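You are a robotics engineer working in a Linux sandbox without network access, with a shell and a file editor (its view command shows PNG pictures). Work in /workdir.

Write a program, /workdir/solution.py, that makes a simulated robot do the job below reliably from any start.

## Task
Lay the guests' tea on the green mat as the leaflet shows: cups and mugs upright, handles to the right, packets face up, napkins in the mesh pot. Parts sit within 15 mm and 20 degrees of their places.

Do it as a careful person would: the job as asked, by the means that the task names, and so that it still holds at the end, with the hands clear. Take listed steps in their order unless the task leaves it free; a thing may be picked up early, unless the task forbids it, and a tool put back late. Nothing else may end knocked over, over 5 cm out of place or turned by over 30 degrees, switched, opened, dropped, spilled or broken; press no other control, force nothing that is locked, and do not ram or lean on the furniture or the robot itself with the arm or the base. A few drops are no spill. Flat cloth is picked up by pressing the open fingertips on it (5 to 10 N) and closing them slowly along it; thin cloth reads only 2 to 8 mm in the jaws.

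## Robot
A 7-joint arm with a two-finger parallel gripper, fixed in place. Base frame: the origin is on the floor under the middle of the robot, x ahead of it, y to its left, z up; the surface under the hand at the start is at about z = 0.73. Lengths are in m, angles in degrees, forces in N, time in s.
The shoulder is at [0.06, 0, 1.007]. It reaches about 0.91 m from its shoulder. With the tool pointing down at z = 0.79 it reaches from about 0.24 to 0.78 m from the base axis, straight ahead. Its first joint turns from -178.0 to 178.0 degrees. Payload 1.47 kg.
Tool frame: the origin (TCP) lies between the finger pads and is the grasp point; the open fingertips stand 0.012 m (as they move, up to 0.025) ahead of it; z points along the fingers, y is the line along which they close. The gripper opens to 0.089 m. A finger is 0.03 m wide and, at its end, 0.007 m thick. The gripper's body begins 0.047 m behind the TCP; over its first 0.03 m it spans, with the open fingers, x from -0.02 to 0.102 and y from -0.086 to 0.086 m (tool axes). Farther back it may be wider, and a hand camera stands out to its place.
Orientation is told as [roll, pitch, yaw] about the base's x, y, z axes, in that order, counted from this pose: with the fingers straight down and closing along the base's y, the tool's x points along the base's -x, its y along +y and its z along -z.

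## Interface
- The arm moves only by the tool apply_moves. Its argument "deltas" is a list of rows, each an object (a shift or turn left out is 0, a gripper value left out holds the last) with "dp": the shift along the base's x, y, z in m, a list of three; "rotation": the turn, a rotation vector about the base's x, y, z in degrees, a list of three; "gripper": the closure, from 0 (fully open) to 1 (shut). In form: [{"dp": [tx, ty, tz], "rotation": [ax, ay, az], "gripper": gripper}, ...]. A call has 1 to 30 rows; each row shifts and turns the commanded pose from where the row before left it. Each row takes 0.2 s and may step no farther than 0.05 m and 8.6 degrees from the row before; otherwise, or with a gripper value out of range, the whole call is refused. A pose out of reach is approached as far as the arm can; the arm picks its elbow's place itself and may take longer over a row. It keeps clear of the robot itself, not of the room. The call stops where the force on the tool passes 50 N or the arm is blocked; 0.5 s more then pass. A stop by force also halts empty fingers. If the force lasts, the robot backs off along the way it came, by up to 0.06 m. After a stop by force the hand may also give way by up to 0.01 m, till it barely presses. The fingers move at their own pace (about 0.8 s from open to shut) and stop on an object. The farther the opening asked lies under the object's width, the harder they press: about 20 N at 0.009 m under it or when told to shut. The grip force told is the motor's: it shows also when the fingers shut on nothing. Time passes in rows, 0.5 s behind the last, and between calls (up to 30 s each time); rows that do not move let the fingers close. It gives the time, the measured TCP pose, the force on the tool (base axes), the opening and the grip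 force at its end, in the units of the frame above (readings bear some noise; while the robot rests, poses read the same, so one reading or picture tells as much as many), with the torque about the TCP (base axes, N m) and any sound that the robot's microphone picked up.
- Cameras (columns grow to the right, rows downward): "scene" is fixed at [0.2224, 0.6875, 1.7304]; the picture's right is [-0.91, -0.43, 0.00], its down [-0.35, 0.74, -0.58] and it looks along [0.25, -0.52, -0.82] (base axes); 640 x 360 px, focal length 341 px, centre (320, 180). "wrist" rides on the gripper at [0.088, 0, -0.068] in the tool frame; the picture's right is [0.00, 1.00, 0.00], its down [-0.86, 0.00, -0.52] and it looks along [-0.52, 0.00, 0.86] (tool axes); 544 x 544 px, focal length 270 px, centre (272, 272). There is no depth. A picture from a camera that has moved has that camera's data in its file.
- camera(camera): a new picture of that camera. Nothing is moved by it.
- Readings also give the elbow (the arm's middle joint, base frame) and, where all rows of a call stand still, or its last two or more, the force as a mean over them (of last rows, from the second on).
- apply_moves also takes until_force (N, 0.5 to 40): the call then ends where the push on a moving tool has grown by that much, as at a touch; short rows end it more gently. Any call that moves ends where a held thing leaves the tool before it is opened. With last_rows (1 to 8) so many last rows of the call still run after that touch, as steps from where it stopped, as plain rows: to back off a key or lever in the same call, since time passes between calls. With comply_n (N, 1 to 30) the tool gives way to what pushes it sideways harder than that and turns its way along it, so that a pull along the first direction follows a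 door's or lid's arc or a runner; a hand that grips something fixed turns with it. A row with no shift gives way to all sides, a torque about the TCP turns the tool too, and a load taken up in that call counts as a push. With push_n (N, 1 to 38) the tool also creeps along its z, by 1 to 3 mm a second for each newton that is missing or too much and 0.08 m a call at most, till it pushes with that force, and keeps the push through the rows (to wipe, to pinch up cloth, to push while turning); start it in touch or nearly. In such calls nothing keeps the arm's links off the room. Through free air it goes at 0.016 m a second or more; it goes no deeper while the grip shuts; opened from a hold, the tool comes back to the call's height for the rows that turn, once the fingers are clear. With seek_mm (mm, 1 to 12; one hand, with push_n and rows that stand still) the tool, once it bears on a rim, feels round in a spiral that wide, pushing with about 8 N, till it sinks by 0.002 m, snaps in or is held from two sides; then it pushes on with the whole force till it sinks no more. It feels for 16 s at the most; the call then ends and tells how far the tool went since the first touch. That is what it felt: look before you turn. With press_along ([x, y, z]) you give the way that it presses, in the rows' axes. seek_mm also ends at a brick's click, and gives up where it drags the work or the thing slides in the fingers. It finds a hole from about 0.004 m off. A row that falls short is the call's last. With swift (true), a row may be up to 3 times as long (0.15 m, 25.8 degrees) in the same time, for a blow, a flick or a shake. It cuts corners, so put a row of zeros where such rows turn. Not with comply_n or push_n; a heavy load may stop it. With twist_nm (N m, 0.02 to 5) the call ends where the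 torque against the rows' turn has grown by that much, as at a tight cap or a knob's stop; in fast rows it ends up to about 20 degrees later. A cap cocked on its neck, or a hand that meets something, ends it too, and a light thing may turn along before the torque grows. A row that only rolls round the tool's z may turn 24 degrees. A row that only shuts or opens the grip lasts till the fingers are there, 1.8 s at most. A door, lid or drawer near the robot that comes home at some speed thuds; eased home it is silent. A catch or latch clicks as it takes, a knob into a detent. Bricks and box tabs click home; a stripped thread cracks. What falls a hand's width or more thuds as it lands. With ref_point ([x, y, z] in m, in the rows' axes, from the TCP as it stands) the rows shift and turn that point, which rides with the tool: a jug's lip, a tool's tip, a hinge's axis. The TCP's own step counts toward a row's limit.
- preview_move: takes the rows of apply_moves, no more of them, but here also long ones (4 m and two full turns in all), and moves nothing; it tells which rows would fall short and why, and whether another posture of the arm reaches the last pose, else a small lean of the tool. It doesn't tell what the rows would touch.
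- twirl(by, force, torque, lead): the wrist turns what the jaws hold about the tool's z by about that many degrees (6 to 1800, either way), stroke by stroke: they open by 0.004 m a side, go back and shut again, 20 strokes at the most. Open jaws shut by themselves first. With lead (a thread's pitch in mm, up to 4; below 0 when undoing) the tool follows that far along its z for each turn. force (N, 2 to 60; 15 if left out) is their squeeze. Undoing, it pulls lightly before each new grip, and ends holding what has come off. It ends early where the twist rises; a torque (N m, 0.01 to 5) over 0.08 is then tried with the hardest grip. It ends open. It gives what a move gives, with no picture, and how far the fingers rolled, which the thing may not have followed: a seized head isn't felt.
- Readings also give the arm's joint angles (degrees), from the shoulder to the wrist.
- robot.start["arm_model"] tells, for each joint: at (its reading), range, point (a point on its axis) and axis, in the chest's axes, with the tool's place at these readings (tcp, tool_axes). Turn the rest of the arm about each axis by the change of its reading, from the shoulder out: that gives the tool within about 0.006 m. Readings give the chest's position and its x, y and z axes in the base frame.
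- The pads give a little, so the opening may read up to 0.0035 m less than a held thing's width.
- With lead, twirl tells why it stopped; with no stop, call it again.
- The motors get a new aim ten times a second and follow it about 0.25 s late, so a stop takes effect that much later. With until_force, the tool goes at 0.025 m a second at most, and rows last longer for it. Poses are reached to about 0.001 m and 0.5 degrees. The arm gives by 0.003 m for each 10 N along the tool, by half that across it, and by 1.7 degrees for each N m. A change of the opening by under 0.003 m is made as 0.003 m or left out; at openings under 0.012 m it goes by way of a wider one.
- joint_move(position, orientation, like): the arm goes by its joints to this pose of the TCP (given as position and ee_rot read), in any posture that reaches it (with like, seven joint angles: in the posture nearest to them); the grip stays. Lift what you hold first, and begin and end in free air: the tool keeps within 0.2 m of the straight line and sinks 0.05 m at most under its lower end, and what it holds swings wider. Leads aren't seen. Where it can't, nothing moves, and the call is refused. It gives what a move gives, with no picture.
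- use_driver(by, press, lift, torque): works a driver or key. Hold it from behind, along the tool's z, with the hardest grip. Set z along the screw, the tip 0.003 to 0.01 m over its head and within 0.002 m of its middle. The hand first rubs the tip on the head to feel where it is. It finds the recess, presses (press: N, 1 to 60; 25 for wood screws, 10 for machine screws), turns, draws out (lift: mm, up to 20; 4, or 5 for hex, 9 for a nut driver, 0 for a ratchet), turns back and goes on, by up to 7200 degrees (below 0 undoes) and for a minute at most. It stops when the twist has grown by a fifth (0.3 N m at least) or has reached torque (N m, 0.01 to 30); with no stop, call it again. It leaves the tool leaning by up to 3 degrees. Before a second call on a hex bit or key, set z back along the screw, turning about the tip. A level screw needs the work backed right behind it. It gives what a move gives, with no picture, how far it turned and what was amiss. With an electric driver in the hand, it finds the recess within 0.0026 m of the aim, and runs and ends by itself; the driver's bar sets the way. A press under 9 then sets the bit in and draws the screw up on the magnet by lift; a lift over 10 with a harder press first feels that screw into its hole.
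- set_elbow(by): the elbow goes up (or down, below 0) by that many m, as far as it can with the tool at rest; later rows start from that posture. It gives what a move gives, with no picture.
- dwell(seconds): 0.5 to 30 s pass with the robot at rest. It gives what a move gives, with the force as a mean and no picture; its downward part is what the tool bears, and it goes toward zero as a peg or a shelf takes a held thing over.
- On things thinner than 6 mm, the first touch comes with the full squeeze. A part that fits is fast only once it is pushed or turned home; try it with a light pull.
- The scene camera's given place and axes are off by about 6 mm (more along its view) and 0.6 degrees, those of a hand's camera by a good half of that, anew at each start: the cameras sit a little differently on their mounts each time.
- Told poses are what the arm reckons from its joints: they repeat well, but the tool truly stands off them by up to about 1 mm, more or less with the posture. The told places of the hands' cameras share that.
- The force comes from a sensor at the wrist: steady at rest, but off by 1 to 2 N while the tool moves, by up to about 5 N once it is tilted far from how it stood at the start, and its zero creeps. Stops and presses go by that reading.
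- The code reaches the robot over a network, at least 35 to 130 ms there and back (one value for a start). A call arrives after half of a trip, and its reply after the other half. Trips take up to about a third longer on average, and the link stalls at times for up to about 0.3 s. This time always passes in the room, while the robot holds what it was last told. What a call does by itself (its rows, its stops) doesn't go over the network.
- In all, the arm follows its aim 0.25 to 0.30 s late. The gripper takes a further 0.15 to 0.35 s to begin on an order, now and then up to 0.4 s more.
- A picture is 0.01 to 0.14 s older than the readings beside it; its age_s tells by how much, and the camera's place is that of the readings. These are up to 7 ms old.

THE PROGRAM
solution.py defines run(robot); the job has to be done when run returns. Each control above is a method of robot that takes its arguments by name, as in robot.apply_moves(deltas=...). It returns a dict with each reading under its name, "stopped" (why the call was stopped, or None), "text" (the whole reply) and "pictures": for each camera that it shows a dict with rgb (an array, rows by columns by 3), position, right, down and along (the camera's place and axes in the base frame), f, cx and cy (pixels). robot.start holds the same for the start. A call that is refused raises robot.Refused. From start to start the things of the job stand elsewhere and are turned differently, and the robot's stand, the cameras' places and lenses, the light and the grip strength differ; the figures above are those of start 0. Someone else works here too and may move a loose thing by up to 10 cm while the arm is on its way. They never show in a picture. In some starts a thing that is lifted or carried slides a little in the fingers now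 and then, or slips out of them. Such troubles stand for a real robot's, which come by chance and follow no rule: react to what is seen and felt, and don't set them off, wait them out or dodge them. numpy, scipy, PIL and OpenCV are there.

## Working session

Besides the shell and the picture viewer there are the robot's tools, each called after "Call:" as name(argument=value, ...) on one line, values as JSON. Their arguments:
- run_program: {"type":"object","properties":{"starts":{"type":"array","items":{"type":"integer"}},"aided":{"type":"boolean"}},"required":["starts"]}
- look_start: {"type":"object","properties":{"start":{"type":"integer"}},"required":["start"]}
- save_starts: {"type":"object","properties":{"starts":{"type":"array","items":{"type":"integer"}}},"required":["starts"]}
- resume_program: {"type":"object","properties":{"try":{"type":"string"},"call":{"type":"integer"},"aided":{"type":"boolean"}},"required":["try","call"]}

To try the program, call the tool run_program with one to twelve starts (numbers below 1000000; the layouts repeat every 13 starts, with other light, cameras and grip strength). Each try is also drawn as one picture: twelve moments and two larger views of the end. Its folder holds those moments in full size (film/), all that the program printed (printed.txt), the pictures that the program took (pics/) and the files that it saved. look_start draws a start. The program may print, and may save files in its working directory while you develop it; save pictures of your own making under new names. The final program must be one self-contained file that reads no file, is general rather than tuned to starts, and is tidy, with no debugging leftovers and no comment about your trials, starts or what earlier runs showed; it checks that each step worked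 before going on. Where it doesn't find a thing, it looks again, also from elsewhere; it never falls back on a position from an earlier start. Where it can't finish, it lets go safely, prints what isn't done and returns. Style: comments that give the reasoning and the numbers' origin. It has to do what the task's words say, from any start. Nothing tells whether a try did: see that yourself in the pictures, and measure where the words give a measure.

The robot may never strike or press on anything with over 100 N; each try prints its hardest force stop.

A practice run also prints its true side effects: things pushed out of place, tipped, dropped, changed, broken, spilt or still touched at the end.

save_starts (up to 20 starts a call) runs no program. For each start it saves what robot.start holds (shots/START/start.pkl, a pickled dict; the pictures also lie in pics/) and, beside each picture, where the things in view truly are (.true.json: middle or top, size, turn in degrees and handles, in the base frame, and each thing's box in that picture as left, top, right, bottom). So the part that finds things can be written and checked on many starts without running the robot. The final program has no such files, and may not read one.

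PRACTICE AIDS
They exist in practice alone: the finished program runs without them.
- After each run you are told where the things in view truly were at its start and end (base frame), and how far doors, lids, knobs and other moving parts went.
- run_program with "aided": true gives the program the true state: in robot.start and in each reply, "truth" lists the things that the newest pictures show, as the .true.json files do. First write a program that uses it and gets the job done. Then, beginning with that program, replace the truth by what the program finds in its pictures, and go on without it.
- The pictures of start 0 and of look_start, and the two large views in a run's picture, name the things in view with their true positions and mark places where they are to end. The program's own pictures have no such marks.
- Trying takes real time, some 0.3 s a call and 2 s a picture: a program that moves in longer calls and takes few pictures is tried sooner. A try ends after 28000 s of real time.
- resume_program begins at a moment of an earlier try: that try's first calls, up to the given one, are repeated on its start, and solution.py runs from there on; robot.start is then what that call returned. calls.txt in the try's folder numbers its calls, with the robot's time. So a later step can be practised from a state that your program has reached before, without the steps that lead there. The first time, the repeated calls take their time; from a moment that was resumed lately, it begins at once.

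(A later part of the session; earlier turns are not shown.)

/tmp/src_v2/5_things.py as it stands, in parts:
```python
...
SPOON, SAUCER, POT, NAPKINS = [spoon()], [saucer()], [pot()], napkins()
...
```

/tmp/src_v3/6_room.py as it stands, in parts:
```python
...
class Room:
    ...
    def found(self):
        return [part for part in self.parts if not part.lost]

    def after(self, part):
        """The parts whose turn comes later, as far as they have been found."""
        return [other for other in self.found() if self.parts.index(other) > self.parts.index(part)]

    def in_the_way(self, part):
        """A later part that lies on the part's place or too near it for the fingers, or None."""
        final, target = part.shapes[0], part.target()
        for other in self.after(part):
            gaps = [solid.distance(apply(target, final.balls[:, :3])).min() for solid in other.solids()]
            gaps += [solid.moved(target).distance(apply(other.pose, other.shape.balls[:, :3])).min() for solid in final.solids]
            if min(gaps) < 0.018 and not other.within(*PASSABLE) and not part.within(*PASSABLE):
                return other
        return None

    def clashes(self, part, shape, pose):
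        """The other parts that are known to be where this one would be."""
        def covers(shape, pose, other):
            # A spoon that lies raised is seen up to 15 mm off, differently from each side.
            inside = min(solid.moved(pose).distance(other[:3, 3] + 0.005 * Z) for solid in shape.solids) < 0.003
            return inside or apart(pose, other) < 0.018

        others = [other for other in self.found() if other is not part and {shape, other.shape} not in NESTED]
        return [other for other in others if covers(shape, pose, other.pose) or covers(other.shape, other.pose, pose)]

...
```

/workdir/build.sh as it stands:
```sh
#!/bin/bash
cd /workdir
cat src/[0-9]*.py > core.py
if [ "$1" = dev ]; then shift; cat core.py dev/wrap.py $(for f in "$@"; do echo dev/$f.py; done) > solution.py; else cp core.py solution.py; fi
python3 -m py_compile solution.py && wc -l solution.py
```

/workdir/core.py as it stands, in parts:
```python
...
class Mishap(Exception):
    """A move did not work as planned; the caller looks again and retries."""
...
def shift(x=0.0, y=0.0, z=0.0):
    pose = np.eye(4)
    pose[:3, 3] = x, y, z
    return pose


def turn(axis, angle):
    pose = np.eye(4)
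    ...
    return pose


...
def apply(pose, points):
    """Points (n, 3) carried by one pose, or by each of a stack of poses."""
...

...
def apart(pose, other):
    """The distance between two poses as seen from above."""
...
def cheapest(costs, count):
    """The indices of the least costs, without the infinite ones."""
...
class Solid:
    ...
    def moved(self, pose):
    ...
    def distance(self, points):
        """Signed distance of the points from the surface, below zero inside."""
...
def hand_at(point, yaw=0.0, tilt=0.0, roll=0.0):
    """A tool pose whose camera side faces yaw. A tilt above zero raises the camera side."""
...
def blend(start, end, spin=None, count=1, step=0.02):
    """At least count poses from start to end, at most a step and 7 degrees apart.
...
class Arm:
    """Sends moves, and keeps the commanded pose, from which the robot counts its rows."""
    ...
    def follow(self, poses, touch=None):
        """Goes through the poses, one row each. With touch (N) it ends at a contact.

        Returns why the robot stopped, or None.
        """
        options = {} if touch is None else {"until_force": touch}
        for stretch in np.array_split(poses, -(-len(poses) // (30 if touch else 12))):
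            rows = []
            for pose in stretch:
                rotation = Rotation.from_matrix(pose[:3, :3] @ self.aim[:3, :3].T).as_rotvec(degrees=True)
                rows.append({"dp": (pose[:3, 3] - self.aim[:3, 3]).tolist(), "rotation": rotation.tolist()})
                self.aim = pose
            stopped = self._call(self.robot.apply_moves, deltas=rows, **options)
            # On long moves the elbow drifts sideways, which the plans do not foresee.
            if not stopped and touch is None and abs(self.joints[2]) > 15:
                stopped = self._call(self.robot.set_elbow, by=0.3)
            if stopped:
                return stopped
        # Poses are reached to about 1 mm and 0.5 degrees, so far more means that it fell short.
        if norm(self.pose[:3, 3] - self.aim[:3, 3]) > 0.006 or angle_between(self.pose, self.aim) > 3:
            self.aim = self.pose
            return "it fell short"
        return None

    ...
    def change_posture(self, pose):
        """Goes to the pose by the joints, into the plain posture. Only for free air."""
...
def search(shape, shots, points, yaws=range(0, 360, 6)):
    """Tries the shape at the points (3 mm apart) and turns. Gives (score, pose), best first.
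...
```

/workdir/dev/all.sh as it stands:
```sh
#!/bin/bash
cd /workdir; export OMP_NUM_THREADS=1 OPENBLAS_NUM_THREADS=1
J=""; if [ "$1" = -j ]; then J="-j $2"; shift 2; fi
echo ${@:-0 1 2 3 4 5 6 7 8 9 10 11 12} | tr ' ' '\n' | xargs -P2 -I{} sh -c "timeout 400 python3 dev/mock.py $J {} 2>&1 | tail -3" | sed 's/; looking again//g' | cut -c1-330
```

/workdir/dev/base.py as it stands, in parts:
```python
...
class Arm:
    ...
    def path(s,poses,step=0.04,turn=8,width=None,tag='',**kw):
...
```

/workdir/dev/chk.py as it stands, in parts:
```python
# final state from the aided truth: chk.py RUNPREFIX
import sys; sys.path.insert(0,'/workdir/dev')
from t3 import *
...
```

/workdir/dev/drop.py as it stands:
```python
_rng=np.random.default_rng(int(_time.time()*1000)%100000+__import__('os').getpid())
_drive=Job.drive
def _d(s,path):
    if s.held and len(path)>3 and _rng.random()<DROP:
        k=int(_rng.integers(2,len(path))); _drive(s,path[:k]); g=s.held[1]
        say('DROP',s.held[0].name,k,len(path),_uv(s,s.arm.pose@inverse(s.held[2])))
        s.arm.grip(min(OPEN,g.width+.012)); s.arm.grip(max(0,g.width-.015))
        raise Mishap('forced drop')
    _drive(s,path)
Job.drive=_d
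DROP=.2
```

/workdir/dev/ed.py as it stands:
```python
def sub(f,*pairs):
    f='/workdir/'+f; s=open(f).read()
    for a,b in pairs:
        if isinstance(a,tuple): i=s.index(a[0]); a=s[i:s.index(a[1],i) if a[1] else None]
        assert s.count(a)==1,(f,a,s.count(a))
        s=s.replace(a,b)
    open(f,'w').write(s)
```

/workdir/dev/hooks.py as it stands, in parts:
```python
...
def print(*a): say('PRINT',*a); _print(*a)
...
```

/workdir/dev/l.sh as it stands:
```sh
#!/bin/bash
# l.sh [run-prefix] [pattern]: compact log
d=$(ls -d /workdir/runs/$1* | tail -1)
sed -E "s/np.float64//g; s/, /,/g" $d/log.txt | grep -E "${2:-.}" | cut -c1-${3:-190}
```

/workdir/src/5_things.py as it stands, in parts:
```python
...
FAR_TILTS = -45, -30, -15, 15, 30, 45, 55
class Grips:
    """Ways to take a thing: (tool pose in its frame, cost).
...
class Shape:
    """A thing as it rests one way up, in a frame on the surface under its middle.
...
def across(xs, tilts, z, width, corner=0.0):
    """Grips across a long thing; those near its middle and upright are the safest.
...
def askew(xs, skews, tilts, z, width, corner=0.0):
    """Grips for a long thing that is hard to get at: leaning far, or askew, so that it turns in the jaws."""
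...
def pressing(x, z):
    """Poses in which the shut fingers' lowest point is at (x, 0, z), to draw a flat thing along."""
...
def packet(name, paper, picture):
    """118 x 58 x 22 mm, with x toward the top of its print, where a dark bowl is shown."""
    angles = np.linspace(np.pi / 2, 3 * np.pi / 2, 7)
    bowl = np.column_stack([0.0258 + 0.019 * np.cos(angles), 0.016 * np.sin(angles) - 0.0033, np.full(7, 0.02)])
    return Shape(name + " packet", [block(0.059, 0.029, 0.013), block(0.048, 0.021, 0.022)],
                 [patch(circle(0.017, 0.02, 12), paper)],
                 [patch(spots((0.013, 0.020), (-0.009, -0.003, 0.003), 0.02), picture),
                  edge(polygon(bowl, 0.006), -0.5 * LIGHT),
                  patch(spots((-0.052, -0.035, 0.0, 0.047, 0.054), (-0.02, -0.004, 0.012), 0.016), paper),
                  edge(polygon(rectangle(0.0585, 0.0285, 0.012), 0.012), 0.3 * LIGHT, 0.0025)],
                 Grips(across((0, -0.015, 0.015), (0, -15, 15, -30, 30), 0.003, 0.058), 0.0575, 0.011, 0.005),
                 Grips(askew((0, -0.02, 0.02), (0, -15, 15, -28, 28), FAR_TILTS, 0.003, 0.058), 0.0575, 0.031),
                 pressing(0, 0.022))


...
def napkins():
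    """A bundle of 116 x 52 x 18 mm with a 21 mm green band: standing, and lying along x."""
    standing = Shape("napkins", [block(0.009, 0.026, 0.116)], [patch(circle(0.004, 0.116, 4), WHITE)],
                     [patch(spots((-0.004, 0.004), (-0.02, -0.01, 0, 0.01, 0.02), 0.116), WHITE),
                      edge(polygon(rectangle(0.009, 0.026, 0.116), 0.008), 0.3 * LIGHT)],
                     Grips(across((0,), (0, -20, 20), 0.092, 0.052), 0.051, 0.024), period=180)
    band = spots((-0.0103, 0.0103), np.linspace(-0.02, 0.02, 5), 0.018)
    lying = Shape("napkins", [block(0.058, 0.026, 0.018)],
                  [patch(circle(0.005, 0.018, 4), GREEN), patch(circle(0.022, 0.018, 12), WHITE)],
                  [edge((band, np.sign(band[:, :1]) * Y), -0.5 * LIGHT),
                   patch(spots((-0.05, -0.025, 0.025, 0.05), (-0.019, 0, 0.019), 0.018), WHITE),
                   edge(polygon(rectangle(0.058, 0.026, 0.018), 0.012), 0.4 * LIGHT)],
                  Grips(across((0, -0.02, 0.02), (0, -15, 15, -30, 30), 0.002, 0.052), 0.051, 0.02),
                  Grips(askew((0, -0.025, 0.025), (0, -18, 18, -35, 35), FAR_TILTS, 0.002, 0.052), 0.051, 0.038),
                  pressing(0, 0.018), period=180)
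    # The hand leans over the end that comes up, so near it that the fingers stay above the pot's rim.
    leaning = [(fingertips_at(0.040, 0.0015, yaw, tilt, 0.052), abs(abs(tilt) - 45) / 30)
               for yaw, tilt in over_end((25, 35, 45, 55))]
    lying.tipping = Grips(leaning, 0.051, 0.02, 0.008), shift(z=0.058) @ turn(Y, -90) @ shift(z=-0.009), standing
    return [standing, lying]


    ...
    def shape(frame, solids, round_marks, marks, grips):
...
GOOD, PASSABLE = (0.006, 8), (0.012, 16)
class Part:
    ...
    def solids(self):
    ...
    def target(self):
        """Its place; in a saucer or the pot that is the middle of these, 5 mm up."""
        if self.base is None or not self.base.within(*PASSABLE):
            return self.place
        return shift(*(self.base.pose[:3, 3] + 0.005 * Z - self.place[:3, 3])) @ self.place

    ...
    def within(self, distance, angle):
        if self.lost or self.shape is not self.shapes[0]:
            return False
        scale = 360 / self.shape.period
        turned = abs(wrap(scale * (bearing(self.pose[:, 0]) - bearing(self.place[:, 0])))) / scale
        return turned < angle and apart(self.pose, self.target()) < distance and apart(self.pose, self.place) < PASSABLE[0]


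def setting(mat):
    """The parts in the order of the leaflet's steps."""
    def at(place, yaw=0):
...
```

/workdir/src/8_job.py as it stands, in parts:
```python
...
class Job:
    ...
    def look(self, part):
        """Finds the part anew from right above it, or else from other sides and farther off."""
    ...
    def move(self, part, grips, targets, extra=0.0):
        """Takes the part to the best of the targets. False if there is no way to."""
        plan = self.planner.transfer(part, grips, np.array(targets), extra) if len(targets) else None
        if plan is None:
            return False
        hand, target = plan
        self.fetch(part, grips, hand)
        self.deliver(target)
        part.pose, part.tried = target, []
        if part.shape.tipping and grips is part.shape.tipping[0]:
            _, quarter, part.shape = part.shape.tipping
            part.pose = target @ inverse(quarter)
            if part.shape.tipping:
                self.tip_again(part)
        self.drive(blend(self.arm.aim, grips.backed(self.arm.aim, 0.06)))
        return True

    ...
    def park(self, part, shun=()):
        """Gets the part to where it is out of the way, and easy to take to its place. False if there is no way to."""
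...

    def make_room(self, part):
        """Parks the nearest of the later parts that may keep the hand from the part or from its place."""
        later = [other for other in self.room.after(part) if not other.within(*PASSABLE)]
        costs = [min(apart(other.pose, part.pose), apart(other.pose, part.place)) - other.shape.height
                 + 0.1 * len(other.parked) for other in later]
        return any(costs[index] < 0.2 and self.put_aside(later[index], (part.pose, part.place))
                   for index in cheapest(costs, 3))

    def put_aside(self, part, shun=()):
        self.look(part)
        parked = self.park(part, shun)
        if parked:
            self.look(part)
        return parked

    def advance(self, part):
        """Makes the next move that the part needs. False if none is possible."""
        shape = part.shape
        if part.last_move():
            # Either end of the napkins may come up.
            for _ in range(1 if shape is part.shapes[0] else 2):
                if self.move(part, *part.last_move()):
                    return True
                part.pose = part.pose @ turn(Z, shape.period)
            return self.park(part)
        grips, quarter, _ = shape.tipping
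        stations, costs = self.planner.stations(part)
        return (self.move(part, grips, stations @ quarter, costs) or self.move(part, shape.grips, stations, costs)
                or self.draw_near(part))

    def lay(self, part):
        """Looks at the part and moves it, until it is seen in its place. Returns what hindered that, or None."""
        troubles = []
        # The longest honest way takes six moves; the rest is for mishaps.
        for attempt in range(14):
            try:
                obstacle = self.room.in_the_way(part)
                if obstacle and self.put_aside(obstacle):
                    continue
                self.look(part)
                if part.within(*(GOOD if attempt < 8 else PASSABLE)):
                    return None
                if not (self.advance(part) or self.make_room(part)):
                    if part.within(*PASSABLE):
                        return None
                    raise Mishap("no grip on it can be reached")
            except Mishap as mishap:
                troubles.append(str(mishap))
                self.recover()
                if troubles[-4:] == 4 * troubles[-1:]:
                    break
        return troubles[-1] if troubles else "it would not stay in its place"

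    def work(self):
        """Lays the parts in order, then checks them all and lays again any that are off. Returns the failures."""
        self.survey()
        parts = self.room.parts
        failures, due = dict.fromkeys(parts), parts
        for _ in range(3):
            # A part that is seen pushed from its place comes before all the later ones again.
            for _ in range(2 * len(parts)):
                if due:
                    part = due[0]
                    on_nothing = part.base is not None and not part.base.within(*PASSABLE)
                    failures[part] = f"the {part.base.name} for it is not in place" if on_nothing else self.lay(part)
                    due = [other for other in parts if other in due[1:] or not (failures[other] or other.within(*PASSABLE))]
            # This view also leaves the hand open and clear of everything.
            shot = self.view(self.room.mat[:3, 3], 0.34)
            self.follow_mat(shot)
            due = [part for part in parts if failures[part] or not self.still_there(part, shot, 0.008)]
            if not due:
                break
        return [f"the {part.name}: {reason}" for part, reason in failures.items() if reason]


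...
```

Call:
run_program(starts=[53])

```text
start 53: the program ran to its end; ended at 197 s after 92 calls; force stops 0; side effects: none; picture: runs/023_start53/film.png
truly, at the start (base frame, m): banded saucer middle [0.327, -0.25, 0.74], turned 180.0 degrees; banded cup middle [0.308, 0.443, 0.762], turned -172.0 degrees; banded mug middle [0.415, 0.446, 0.77], turned -172.0 degrees; brass spoon middle [0.784, 0.28, 0.733], turned 166.0 degrees; banded saucer middle [0.32, -0.4, 0.74], turned 152.0 degrees; banded cup middle [0.311, 0.351, 0.762], turned 179.0 degrees; banded mug middle [0.418, 0.354, 0.77], turned 179.0 degrees; brass spoon middle [0.39, 0.183, 0.737], turned 85.0 degrees; orange snack packet middle [0.492, -0.308, 0.741], turned -88.0 degrees; purple snack packet middle [0.491, -0.41, 0.741], turned -90.0 degrees; blue snack packet middle [0.504, -0.223, 0.741], turned -89.0 degrees; small mesh pot middle [0.579, 0.309, 0.774], turned 166.0 degrees; napkin bundle middle [0.628, -0.34, 0.739], turned -13.0 degrees; green tea mat middle [0.427, 0.035, 0.732], turned -90.0 degrees; cup tray middle [0.368, 0.399, 0.738], turned -88.0 degrees; spoon rest middle [0.561, 0.429, 0.735], turned -90.0 degrees
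truly, at the end (base frame, m): banded saucer middle [0.327, -0.25, 0.74], turned 180.0 degrees; banded cup middle [0.308, 0.443, 0.762], turned -172.0 degrees; banded mug middle [0.415, 0.446, 0.77], turned -172.0 degrees; brass spoon middle [0.784, 0.28, 0.733], turned 166.0 degrees; banded saucer middle [0.32, -0.4, 0.74], turned 152.0 degrees; banded cup middle [0.311, 0.351, 0.762], turned 179.0 degrees; banded mug middle [0.418, 0.354, 0.77], turned 179.0 degrees; brass spoon middle [0.39, 0.183, 0.737], turned 85.0 degrees; orange snack packet middle [0.492, -0.308, 0.741], turned -88.0 degrees; purple snack packet middle [0.491, -0.41, 0.741], turned -90.0 degrees; blue snack packet middle [0.504, -0.223, 0.741], turned -89.0 degrees; small mesh pot middle [0.579, 0.309, 0.774], turned 166.0 degrees; napkin bundle middle [0.628, -0.34, 0.739], turned -13.0 degrees; green tea mat middle [0.427, 0.035, 0.732], turned -90.0 degrees; tea setting leaflet middle [0.736, 0.016, 0.863], turned -98.0 degrees
== False False
start [0. 0. 0.] [0. 0. 0.] q3 2
move [ 0.1 -0.6  0.8] [0.1 0.2 0.1] q3 2
move [ 3.9 -4.   5.1] [ 0.  -0.2 -0.2] q3 -43
rest [ 3.9 -4.1  5.2] [ 0.  -0.2 -0.3] q3 -43
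move [ 3.6 -3.2  5.5] [ 0.1 -0.   0.1] q3 -35
move [0.3 0.2 9.4] [0.3 0.  0.1] q3 2
rest [0.2 0.2 9.5] [0.3 0.  0.1] q3 2
== True False
start [0. 0. 0.] [0. 0. 0.] q3 2
move [ 0.2 -0.7  1.1] [-0.4  0.   0.1] q3 0 | elbow [ 0.4 -0.5  1.2] [-0.3  0.   0.2] q3 0
move [ 4.1 -3.8  5.4] [-0.2 -0.1 -0.4] q3 -19 | elbow [ 4.  -3.8  5.4] [-0.2 -0.1 -0.4] q3 -9
rest [ 4.  -3.8  5.4] [-0.2 -0.1 -0.4] q3 -9
move [ 4.2 -3.5  6.3] [-0.   0.2 -0.4] q3 -3 | elbow [ 4.2 -3.4  6.4] [-0.   0.2 -0.3] q3 -3
move [-0.2  0.2  9.7] [ 0.1 -0.2 -0. ] q3 27 | elbow [-0.2  0.3  9.6] [ 0.1 -0.2 -0. ] q3 27
rest [-0.2  0.3  9.6] [ 0.1 -0.2 -0. ] q3 27
== True True
start [0. 0. 0.] [0. 0. 0.] q3 1
move [ 0.2 -0.8 -0.7] [-0.2  0.2 -0.3] q3 1 | elbow [ 0.3 -0.8 -0.5] [-0.2  0.2 -0.3] q3 1
move [ 0.3 -0.9  0.1] [-0.   0.1  0.2] q3 -20 | elbow [ 0.6 -0.9 -0.2] [0.1 0.1 0.2] q3 -8
rest [ 0.1  0.6 -0.1] [-0.   0.1  0.2] q3 -8
move [-1.   0.5  0.5] [-0.  -0.1  0.1] q3 -2 | elbow [-0.9  0.6  0.6] [-0.  -0.2  0.2] q3 -2
move [-0.6  0.  -0.1] [-0.1  0.   0.2] q3 26 | elbow [-0.5 -0.1 -0.1] [-0.1  0.   0.2] q3 26
rest [0.2 1.1 1.2] [-0.1  0.   0.2] q3 26
```

```bash
cd /workdir; cat > /tmp/e.py <<'E'
import sys; sys.path.insert(0,'/workdir/dev')
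from ed import sub
sub('src/2_arm.py',
('''                rotation = Rotation.from_matrix(pose[:3, :3] @ self.aim[:3, :3].T).as_rotvec(degrees=True)
                rows.append({"dp": (pose[:3, 3] - self.aim[:3, 3]).tolist(), "rotation": rotation.tolist()})
                self.aim = pose
''','''                # The robot reads a row to 0.1 mm and 0.01 degrees, so the rest is carried over to the next.
                origin = self.aim[:3, 3]
                step = (pose[:3, 3] - origin).round(4)
                rotation = Rotation.from_matrix(pose[:3, :3] @ self.aim[:3, :3].T).as_rotvec(degrees=True).round(2)
                rows.append({"dp": step.tolist(), "rotation": rotation.tolist()})
                self.aim = shift(*origin + step) @ turn(rotation, 1.0) @ shift(*-origin) @ self.aim
'''))
E
python3 /tmp/e.py; ./build.sh; cat > /tmp/exp.py <<'E'

def run(robot):
    arm = Arm(robot)
    def err(tag, goal):
        r = Rotation.from_matrix(arm.pose[:3,:3] @ goal[:3,:3].T).as_rotvec(degrees=True)
        print('%s %s %s q3 %d' % (tag, np.round(1e3*(arm.pose-goal)[:3,3],1), np.round(r,1), arm.joints[2]))
    a = hand_at((0.42,0.1,1.1), -100, 16); b = hand_at((0.32,0.2,0.97), 100, 16)
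    arm.change_posture(a); err('start', a)
    for n in (96, 90, 77, 61):
        print(arm.follow(blend(arm.aim, b, 200, n)), end=' '); err('b', b)
        print(arm.follow(blend(arm.aim, a, -200, n+7)), end=' '); err('a', a)
E
cat core.py /tmp/exp.py > solution.py
```

```text
1975 solution.py
```

Call:
run_program(starts=[53])

```text
start 53: the program ran to its end; ended at 211 s after 91 calls; force stops 0; side effects: none; picture: runs/024_start53/film.png
truly, at the start (base frame, m): banded saucer middle [0.327, -0.25, 0.74], turned 180.0 degrees; banded cup middle [0.308, 0.443, 0.762], turned -172.0 degrees; banded mug middle [0.415, 0.446, 0.77], turned -172.0 degrees; brass spoon middle [0.784, 0.28, 0.733], turned 166.0 degrees; banded saucer middle [0.32, -0.4, 0.74], turned 152.0 degrees; banded cup middle [0.311, 0.351, 0.762], turned 179.0 degrees; banded mug middle [0.418, 0.354, 0.77], turned 179.0 degrees; brass spoon middle [0.39, 0.183, 0.737], turned 85.0 degrees; orange snack packet middle [0.492, -0.308, 0.741], turned -88.0 degrees; purple snack packet middle [0.491, -0.41, 0.741], turned -90.0 degrees; blue snack packet middle [0.504, -0.223, 0.741], turned -89.0 degrees; small mesh pot middle [0.579, 0.309, 0.774], turned 166.0 degrees; napkin bundle middle [0.628, -0.34, 0.739], turned -13.0 degrees; green tea mat middle [0.427, 0.035, 0.732], turned -90.0 degrees; cup tray middle [0.368, 0.399, 0.738], turned -88.0 degrees; spoon rest middle [0.561, 0.429, 0.735], turned -90.0 degrees
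truly, at the end (base frame, m): banded saucer middle [0.327, -0.25, 0.74], turned 180.0 degrees; banded cup middle [0.308, 0.443, 0.762], turned -172.0 degrees; banded mug middle [0.415, 0.446, 0.77], turned -172.0 degrees; brass spoon middle [0.784, 0.28, 0.733], turned 166.0 degrees; banded saucer middle [0.32, -0.4, 0.74], turned 152.0 degrees; banded cup middle [0.311, 0.351, 0.762], turned 179.0 degrees; banded mug middle [0.418, 0.354, 0.77], turned 179.0 degrees; brass spoon middle [0.39, 0.183, 0.737], turned 85.0 degrees; orange snack packet middle [0.492, -0.308, 0.741], turned -88.0 degrees; purple snack packet middle [0.491, -0.41, 0.741], turned -90.0 degrees; blue snack packet middle [0.504, -0.223, 0.741], turned -89.0 degrees; small mesh pot middle [0.579, 0.309, 0.774], turned 166.0 degrees; napkin bundle middle [0.628, -0.34, 0.739], turned -13.0 degrees; green tea mat middle [0.427, 0.035, 0.732], turned -90.0 degrees; tea setting leaflet middle [0.736, 0.016, 0.863], turned -98.0 degrees
start [ 0.3 -0.3 -0.5] [-0.2  0.  -0.1] q3 2
None b [-0.4 -0.2  0.4] [-0.2 -0.   0.2] q3 -7
None a [-0.8  0.4  0.2] [ 0.4 -0.1  0.1] q3 23
None b [-0.7  0.3  0.9] [-0.2 -0.2  0. ] q3 -8
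None a [-0.3  0.4  0.9] [ 0.3 -0.2  0.1] q3 21
None b [-0.6  0.4  0.8] [-0.3 -0.1 -0. ] q3 -12
None a [-0.2 -0.2  0.5] [ 0.1 -0.3  0.2] q3 17
None b [-0.2  0.9  0.3] [-0.4 -0.2 -0. ] q3 -16
None a [-0.5  0.7  0.2] [ 0.3 -0.1  0.1] q3 25
```

```bash
cd /workdir; for s in 55 56 63; do echo == $s; dev/l.sh 021_start$s 'LOOK|DELIVER|PRINT|DRAW|DROP|FACE True|MAT|mishap' 110 | grep -vE "packet" > /tmp/l$s.txt; done; grep -B12 -A6 "fingers met" /tmp/l56.txt | head -40; echo ======; grep -B8 -A6 "did not close" /tmp/l63.txt | head -50
```

```text
== 55
== 56
== 63
PRINT mishap fetch spoon | forced drop
DELIVER (0.082 0.075 0.000 -0)
DELIVER (0.082 -0.000 0.000 -0)
DELIVER (0.079 -0.389 -0.004 45)
DELIVER (0.082 -0.000 0.000 -0)
DELIVER (0.082 -0.075 0.000 -0)
DELIVER (0.082 -0.075 0.000 -0)
LOOK mug 1 (0.014 0.292 -0.004 179) ERR [-0.6  1.1] dyaw -0 tilt 180 foot 0.734
DELIVER (-0.089 0.067 0.000 120)
DROP mug 8 17 (-0.008 0.206 0.063 157)
PRINT mishap fetch mug | forced drop
LOOK mug 2 (0.035 0.212 -0.004 -174) ERR [-25.6 -11.3] dyaw 95 tilt 89 foot 0.721
PRINT mishap fetch mug | the fingers met something
LOOK mug 2 (0.036 0.212 -0.004 -174) ERR [-25.4 -13.7] dyaw 94 tilt 90 foot 0.721
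PRINT mishap fetch mug | the fingers met something
LOOK mug 2 (0.037 0.215 -0.004 -179) ERR [-23.8 -12.2] dyaw 90 tilt 90 foot 0.723
DELIVER (0.055 -0.341 -0.004 -0)
LOOK mug 2 (0.058 -0.352 -0.004 -1) ERR [24.6 10.4] dyaw 90 tilt 90 foot 0.707
DELIVER (0.002 -0.365 0.058 63)
LOOK mug 0 (0.028 -0.364 -0.004 117) ERR [0.2 0.5] dyaw -2 tilt 0 foot 0.730
DELIVER (0.085 -0.152 0.000 -90)
======
DELIVER (-0.076 0.139 0.005 -90)
LOOK cup 0 (-0.076 0.139 0.005 -88) ERR [-1.5 -0.5] dyaw 0 tilt 0 foot 0.738
LOOK spoon 0 (0.319 0.351 -0.004 -124) ERR [0.5 1.5] dyaw 1 tilt 0 foot 0.730
DELIVER (-0.075 -0.178 0.000 0)
DROP spoon 25 43 (0.148 0.052 0.050 -51)
PRINT mishap fetch spoon | forced drop
FACE True -0.21
LOOK spoon 1 (0.157 0.075 -0.004 -96) ERR [-1.6  0. ] dyaw 0 tilt 168 foot 0.726
PRINT mishap fetch spoon | the jaws did not close on it
FACE True -0.25
LOOK spoon 1 (0.163 0.076 -0.004 -96) ERR [-1.8  1.6] dyaw -1 tilt 162 foot 0.726
PRINT mishap fetch spoon | the jaws did not close on it
FACE True -0.27
LOOK spoon 1 (0.167 0.073 -0.004 -99) ERR [-1.3 -0.8] dyaw -1 tilt 165 foot 0.726
DELIVER (0.074 -0.284 0.048 60)
LOOK spoon 0 (0.049 -0.324 -0.004 62) ERR [-1.8 -0.7] dyaw 1 tilt 0 foot 0.730
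DELIVER (-0.075 -0.178 0.000 0)
DROP spoon 6 13 (0.002 -0.260 0.020 36)
```

```bash
cd /workdir; dev/l.sh 021_start57 '.' 100 | grep -B3 "LOOK napkins 0 (-0.0[26][0-9]" | grep -E "pic|LOOK" | head; dev/l.sh 021_start57 '.' 100 | grep -B3 "LOOK napkins 0 (-0.050" | grep -E "pic|LOOK"; cat dev/show.py; cat dev/t9.py; cat dev/t3.py | head -40
```

```text
LOOK napkins 0 (-0.023 -0.009 0.005 -136) ERR [-79.8 427. ] dyaw 43 tilt 0 foot 0.730
LOOK napkins 0 (-0.026 0.011 0.005 156) ERR [-83.2 447.1] dyaw -25 tilt 0 foot 0.730
  #1384 pic 196 look napkins
LOOK napkins 0 (-0.065 -0.019 0.005 60) ERR [-122.4  416.4] dyaw 60 tilt 0 foot 0.730
  #1652 pic 256 look napkins
LOOK napkins 0 (-0.068 0.016 0.005 153) ERR [-125.1  451.4] dyaw -28 tilt 0 foot 0.730
LOOK napkins 0 (-0.066 -0.006 0.005 -115) ERR [-123.1  429.5] dyaw 64 tilt 0 foot 0.730
LOOK napkins 0 (-0.050 -0.003 0.005 -178) ERR [-0.5 -0.3] dyaw 1 tilt 0 foot 0.738
import sys,pickle,glob,numpy as np,cv2
# show.py rundir cols scale idx...   (idx may be run:idx)
d=sys.argv[1]; cols=int(sys.argv[2]); sc=float(sys.argv[3])
ims=[]
for i in sys.argv[4:] or range(len(glob.glob(d+'/p[0-9]*.pkl'))):
    dd=d
    if ':' in str(i): dd,i=i.split(':'); dd=glob.glob('/workdir/runs/%s*'%dd)[0]
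    P=pickle.load(open(dd+'/p%03d.pkl'%int(i),'rb')); im=cv2.imdecode(P['rgb'],1)
    if im.shape[0]==544: im=im[:460][::-1,::-1]
    else: im=cv2.resize(im,(544,306)); im=np.vstack([im,np.zeros((154,544,3),np.uint8)])
    im=cv2.resize(np.ascontiguousarray(im),None,fx=sc,fy=sc,interpolation=cv2.INTER_AREA if sc<1 else cv2.INTER_CUBIC)
    im=np.clip(255*(im/255.)**0.8,0,255).astype(np.uint8)
    cv2.putText(im,'%s %s %s'%(dd.split('/')[-1][:3],i,P.get('tag','')),(4,14),0,0.45,(255,255,0),1); ims.append(im)
while len(ims)%cols: ims.append(np.zeros_like(ims[0]))
cv2.imwrite('/workdir/view/s.png',np.vstack([np.hstack(ims[i:i+cols]) for i in range(0,len(ims),cols)])[:,:,::-1])
# t9.py RUN name: history of a thing's truth
import sys,glob,pickle,numpy as np
d=sorted(glob.glob('/workdir/runs/'+sys.argv[1]+'*'))[-1]; last={}
for f in sorted(glob.glob(d+'/p[0-9]*.pkl')):
    P=pickle.load(open(f,'rb'))
    for n in sys.argv[2:]:
        c=[(np.round(t['centre'],3).tolist(),round(t['yaw']),round(t['tilt'])) for t in P['truth'] or [] if n in t['name']]
        if c and c!=last.get(n): print(f[-7:-4],P['call'],P['tag'],n,c); last[n]=c
# scores at the true poses and false finds, in look/fetch pictures of runs: t3.py RUN.. [-k kind]
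import sys,time,warnings; sys.path.insert(0,'/workdir/dev'); warnings.simplefilter('ignore')
from data import *
SH={'orange snack packet':PACKETS['orange'],'blue snack packet':PACKETS['blue'],'purple snack packet':PACKETS['purple'],'brass spoon':SPOON,'napkin bundle':NAPKINS,'banded saucer':SAUCER,'small mesh pot':POT,'banded mug':MUG,'banded cup':CUP}
def shape_of(t):
    sh=SH[t['name']]
    if t['name'] in('banded mug','banded cup'): return 0 if t['tilt']<20 else 1 if t['tilt']>160 else 2
    if t['name']=='napkin bundle': return 1 if 60<t['tilt']<120 else 0
    return 0
def pics(runs,tags=('look','fetch')):
    for r in runs:
        for d in sorted(glob.glob('/workdir/runs/%s*'%r)):
            for f in sorted(glob.glob(d+'/p[0-9]*.pkl')):
                P=pickle.load(open(f,'rb'))
                if P['tag'].split(' ')[0] in tags and P.get('cal') and P['truth']:
                    P['rgb']=cv2.imdecode(P['rgb'],1); P['id']=d.split('/')[-1][:3]+'_'+d.split('start')[-1]+':'+f[-7:-4]; yield P
if __name__=='__main__':
    a=sys.argv[1:]; kind=''
    if '-k' in a: i=a.index('-k'); kind=a[i+1]; del a[i:i+2]
    R={}; F={}
    for P in pics(a):
        tag,name=P['tag'].split(' ',1)
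        if kind not in name: continue
        mat,mo,ti=P['cal']; s=shot(P,mo,ti); T=[t for t in P['truth'] if t['name'] in SH and SH[t['name']][0].name==name]
        if not T: continue
        aim=lambda t:norm(s.pixels(np.array([t['centre']]))[0]-(272,200))
        t=min(T,key=aim); i=shape_of(t); sh=SH[t['name']][i]; tp=truth_pose(t)
        if aim(t)>150 or (name in('cup','mug') and i==2): continue
        if sh is not NAPKINS[0] and name!='cup': tp[2,3]=mat[2,3]-.004*(np.abs((inverse(mat)@tp)[:2,3])>MAT_HALF).any()
        sc,p=polish(sh,[s],tp); e=inverse(tp)@p
        R.setdefault((name,i,tag),[]).append((sc,e[0,3]*1e3,e[1,3]*1e3,bearing(e[:,0]),P['id'],[round(float(m.score([s],p[None])[0]),2) for m in sh.round_marks+sh.marks]))
        if tag=='look':
            pts=grid(shift(*tp[:3,3]),.14,.14,.003).reshape(-1,3); pts[:,2]=mat[2,3]-.002
            for k,h in enumerate(SH[t['name']][:2]):
                if h is NAPKINS[0]: continue
                for c,q in search(h,[s],pts):
                    if c>.6 and all(apart(q,truth_pose(x))>.012 or shape_of(x)!=k for x in T):
                        n=min(P['truth'],key=lambda x:norm(np.array(x['centre'][:2])-q[:2,3]))
                        F.setdefault((name,k),[]).append((round(float(c),2),P['id'],n['name'][-12:],int(n['tilt']),round(norm(np.array(n['centre'][:2])-q[:2,3])*1e3)))
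    np.set_printoptions(precision=2,suppress=True,linewidth=200)
```

```bash
cd /workdir; dev/l.sh 021_start57 'pic|LOOK' 100 | grep -B1 "LOOK napkins 0" | grep pic | head -8; python3 dev/show.py runs/021_start57 3 0.8 $(dev/l.sh 021_start57 'pic|LOOK' 100 | grep -B1 "LOOK napkins 0" | grep pic | head -6 | awk '{print $3}')
```

```text
  #712 pic 70 look napkins
  #941 pic 97 look napkins
  #1061 pic 125 look napkins
  #1087 pic 129 look napkins
  #1105 pic 133 look napkins
  #1131 pic 137 look napkins
  #1340 pic 183 look napkins
  #1384 pic 196 look napkins
```

View /workdir/view/s.png

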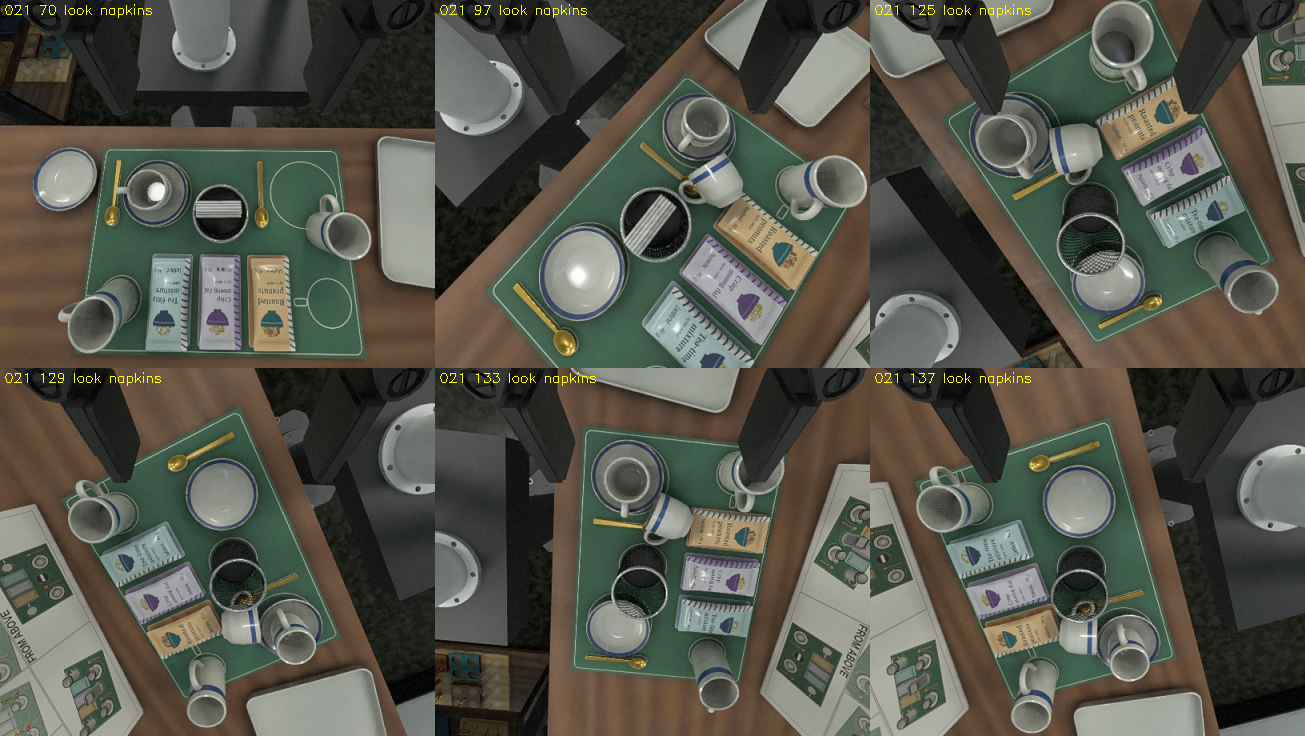

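```bash
cd /workdir; python3 - <<'E'
import glob,re
T=[];F=[]
for f in sorted(glob.glob('runs/01[5-9]_*/log.txt')+glob.glob('runs/02[01]_*/log.txt')):
    L=open(f).read().replace('np.float64','').split('\n')
    for i,l in enumerate(L):
        m=re.match(r'LOOK napkins 0 (\(.*?\)) ERR \[\s*(\S+)\s+(\S+)\s*\] dyaw (\S+) tilt (\S+)',l)
        if m:
            for k in range(i-1,0,-1):
                if 'finds' in L[k] and m.group(1) in L[k]:
                    sc=re.search(r"\(([\d.]+), 0, '"+re.escape(m.group(1)),L[k]).group(1); break
            (T if abs(float(m.group(2)))+abs(float(m.group(3)))<40 else F).append((float(sc),m.group(5)))
print(sorted(T)); print(sorted(F))
E
```

```text
[(1.0, '0'), (1.01, '0'), (1.01, '0'), (1.01, '0'), (1.01, '0'), (1.01, '0'), (1.01, '0'), (1.01, '0'), (1.01, '0'), (1.01, '0'), (1.01, '0'), (1.01, '0'), (1.01, '0'), (1.01, '0'), (1.01, '0'), (1.01, '0'), (1.01, '0'), (1.01, '180'), (1.01, '180'), (1.01, '180'), (1.01, '180'), (1.01, '180'), (1.01, '180'), (1.01, '180'), (1.01, '180'), (1.01, '180'), (1.01, '180'), (1.01, '180'), (1.01, '180'), (1.01, '180'), (1.01, '180'), (1.01, '180'), (1.01, '180'), (1.01, '180'), (1.01, '180'), (1.01, '180'), (1.01, '180')]
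[(0.64, '0'), (0.68, '0'), (0.76, '0'), (0.76, '0'), (0.78, '0'), (0.82, '0'), (0.85, '0'), (0.85, '0'), (0.87, '0'), (0.87, '0'), (0.87, '0'), (0.88, '0'), (0.88, '0')]
```

```bash
cd /workdir; cp -r src /tmp/src_v4; cat > /tmp/e.py <<'E'
import sys; sys.path.insert(0,'/workdir/dev')
from ed import sub
sub('src/5_things.py',
('''                 Grips(across((0, -0.015, 0.015), (0, -15, 15, -30, 30), 0.003, 0.058), 0.0575, 0.011, 0.005),
                 Grips(askew((0, -0.02, 0.02), (0, -15, 15, -28, 28), FAR_TILTS, 0.003, 0.058), 0.0575, 0.031),
                 pressing(0, 0.022))
''','''                 Grips(across((0, -0.015, 0.015, -0.038, 0.038), (0, -15, 15, -30, 30), 0.003, 0.058), 0.0575, 0.011, 0.005),
                 Grips(askew((0, -0.02, 0.02), (0, -15, 15, -28, 28), FAR_TILTS, 0.003, 0.058), 0.0575, 0.031))
'''),
('''    standing = Shape("napkins", [block''','''    # A saucer seen behind the empty pot's rim can score 0.89 as their top; the true top scores 1.
    standing = Shape("napkins", [block'''),
('''0.092, 0.052), 0.051, 0.024), period=180)''','''0.092, 0.052), 0.051, 0.024), period=180, trust=0.92)'''),
('''        if self.base is None or not self.base.within(*PASSABLE):
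            return self.place''','''        if self.base is None or not self.base.laid():
            return self.place'''),
('''apart(self.pose, self.place) < PASSABLE[0]
''','''apart(self.pose, self.place) < PASSABLE[0]

    def laid(self):
        return self.within(*PASSABLE) and (self.base is None or self.base.laid())
'''))
sub('src/6_room.py',
(('    def after(self, part):','    def clashes('),'''    def in_the_way(self, part):
        """A part, not laid yet, that lies on the part's place or too near it for the fingers, or None."""
        final, target = part.shapes[0], part.target()
        for other in self.found():
            if other is part or other.laid() or part.laid():
                continue
            gaps = [solid.distance(apply(target, final.balls[:, :3])).min() for solid in other.solids()]
            gaps += [solid.moved(target).distance(apply(other.pose, other.shape.balls[:, :3])).min() for solid in final.solids]
            if min(gaps) < 0.018:
                return other
        return None

    def movable(self, part):
        """The other parts that can be taken away without harm to it or to one that they bear."""
        bearers = [other.base for other in self.parts if other is part or other.laid()]
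        return [other for other in self.found() if other is not part and other not in bearers]

'''))
sub('src/8_job.py',
('''        shape = part.shape
        part.parked.append(part.pose)
''','''        shape = part.shape
        if shape is NAPKINS[0]:
            # Out of the pot they would not keep standing.
            return False
        part.parked.append(part.pose)
'''),
(('    def make_room(self, part):','    def advance('),'''    def make_room(self, part):
        """Parks the nearest of the parts that may keep the hand from the part or from its place."""
        others = self.room.movable(part)
        # One that is laid already is only taken if it is right beside the part.
        costs = [(apart(other.pose, part.pose) + 0.13 if other.laid()
                  else min(apart(other.pose, part.pose), apart(other.pose, part.place)))
                 - other.shape.height + 0.1 * len(other.parked) for other in others]
        return any(costs[index] < 0.2 and self.put_aside(others[index], (part.pose, part.place))
                   for index in cheapest(costs, 3))

    def put_aside(self, part, shun=()):
        """Parks the part, unless a closer look shows that it is in its place after all. False if it cannot."""
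        astray = not part.laid()
        self.look(part)
        if astray and part.laid():
            return True
        parked = self.park(part, shun)
        if parked:
            self.look(part)
        return parked

'''),
(('        troubles = []\n','            except Mishap as mishap:\n                troubles'),'''        troubles, checking = [], part.laid()
        # The longest honest way takes six moves; the rest is for mishaps.
        for attempt in range(20):
            try:
                obstacle = self.room.in_the_way(part)
                if obstacle and self.put_aside(obstacle):
                    continue
                self.look(part)
                if part.within(*(PASSABLE if checking or attempt > 7 else GOOD)):
                    return None
                if self.advance(part):
                    continue
                if part.laid():
                    return None
                if not self.make_room(part):
                    raise Mishap("no grip on it can be reached")
'''),
('''not part.base.within(*PASSABLE)''','''not part.base.laid()'''),
('''not (failures[other] or other.within(*PASSABLE))''','''not (failures[other] or other.laid())'''))
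sub('dev/drop.py',("raise Mishap('forced drop')","raise Mishap('forced drop %d'%_rng.integers(99))"))
E
python3 /tmp/e.py; ./build.sh; grep -n "PASSABLE\|\.after(" src/*.py
```

```text
1992 solution.py
src/5_things.py:330:GOOD, PASSABLE = (0.006, 8), (0.012, 16)
src/5_things.py:366:        return turned < angle and apart(self.pose, self.target()) < distance and apart(self.pose, self.place) < PASSABLE[0]
src/5_things.py:369:        return self.within(*PASSABLE) and (self.base is None or self.base.laid())
src/8_job.py:439:                if part.within(*(PASSABLE if checking or attempt > 7 else GOOD)):
```

```bash
cd /workdir; (timeout 570 dev/all.sh > /tmp/all.txt 2>&1; cat /tmp/all.txt)
```

```text
L0 seed None grips 26 pics 59 rows 2962 calls 523 min6 19 max3 56 h0 45 h 46/67 t 62 {} []
L1 seed None grips 26 pics 60 rows 3035 calls 550 min6 23 max3 62 h0 49 h 49/67 t 64 {'mishap there is no free way': 1} []
L2 seed None grips 25 pics 57 rows 3047 calls 528 min6 11 max3 66 h0 50 h 49/67 t 55 {} []
L3 seed None grips 24 pics 55 rows 2888 calls 501 min6 19 max3 57 h0 48 h 49/67 t 54 {} []
L4 seed None grips 26 pics 60 rows 2909 calls 518 min6 23 max3 59 h0 43 h 46/67 t 54 {} []
L5 seed None grips 26 pics 59 rows 2999 calls 543 min6 20 max3 60 h0 45 h 46/67 t 54 {} []
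L7 seed None grips 25 pics 56 rows 2984 calls 524 min6 23 max3 63 h0 48 h 49/67 t 53 {'draw': 1} []
L6 seed None grips 27 pics 62 rows 2991 calls 498 min6 20 max3 48 h0 48 h 48/67 t 65 {'draw': 2} []
L8 seed None grips 24 pics 54 rows 2750 calls 470 min6 24 max3 56 h0 49 h 48/67 t 56 {} []
L9 seed None grips 26 pics 59 rows 2999 calls 520 min6 20 max3 51 h0 48 h 48/67 t 64 {'draw': 1} []
L10 seed None grips 25 pics 57 rows 3057 calls 538 min6 20 max3 61 h0 48 h 49/67 t 57 {} []
L11 seed None grips 23 pics 52 rows 2818 calls 497 min6 15 max3 52 h0 49 h 50/67 t 50 {} []
L12 seed None grips 24 pics 55 rows 2921 calls 518 min6 23 max3 48 h0 47 h 48/67 t 49 {} []
```

```bash
cd /workdir; ./build.sh dev hooks; df -h /workdir | tail -1; du -sh runs
```

```text
2073 solution.py
/dev/vda        252G  5.5G   76G   7% /
3.9G	runs
```

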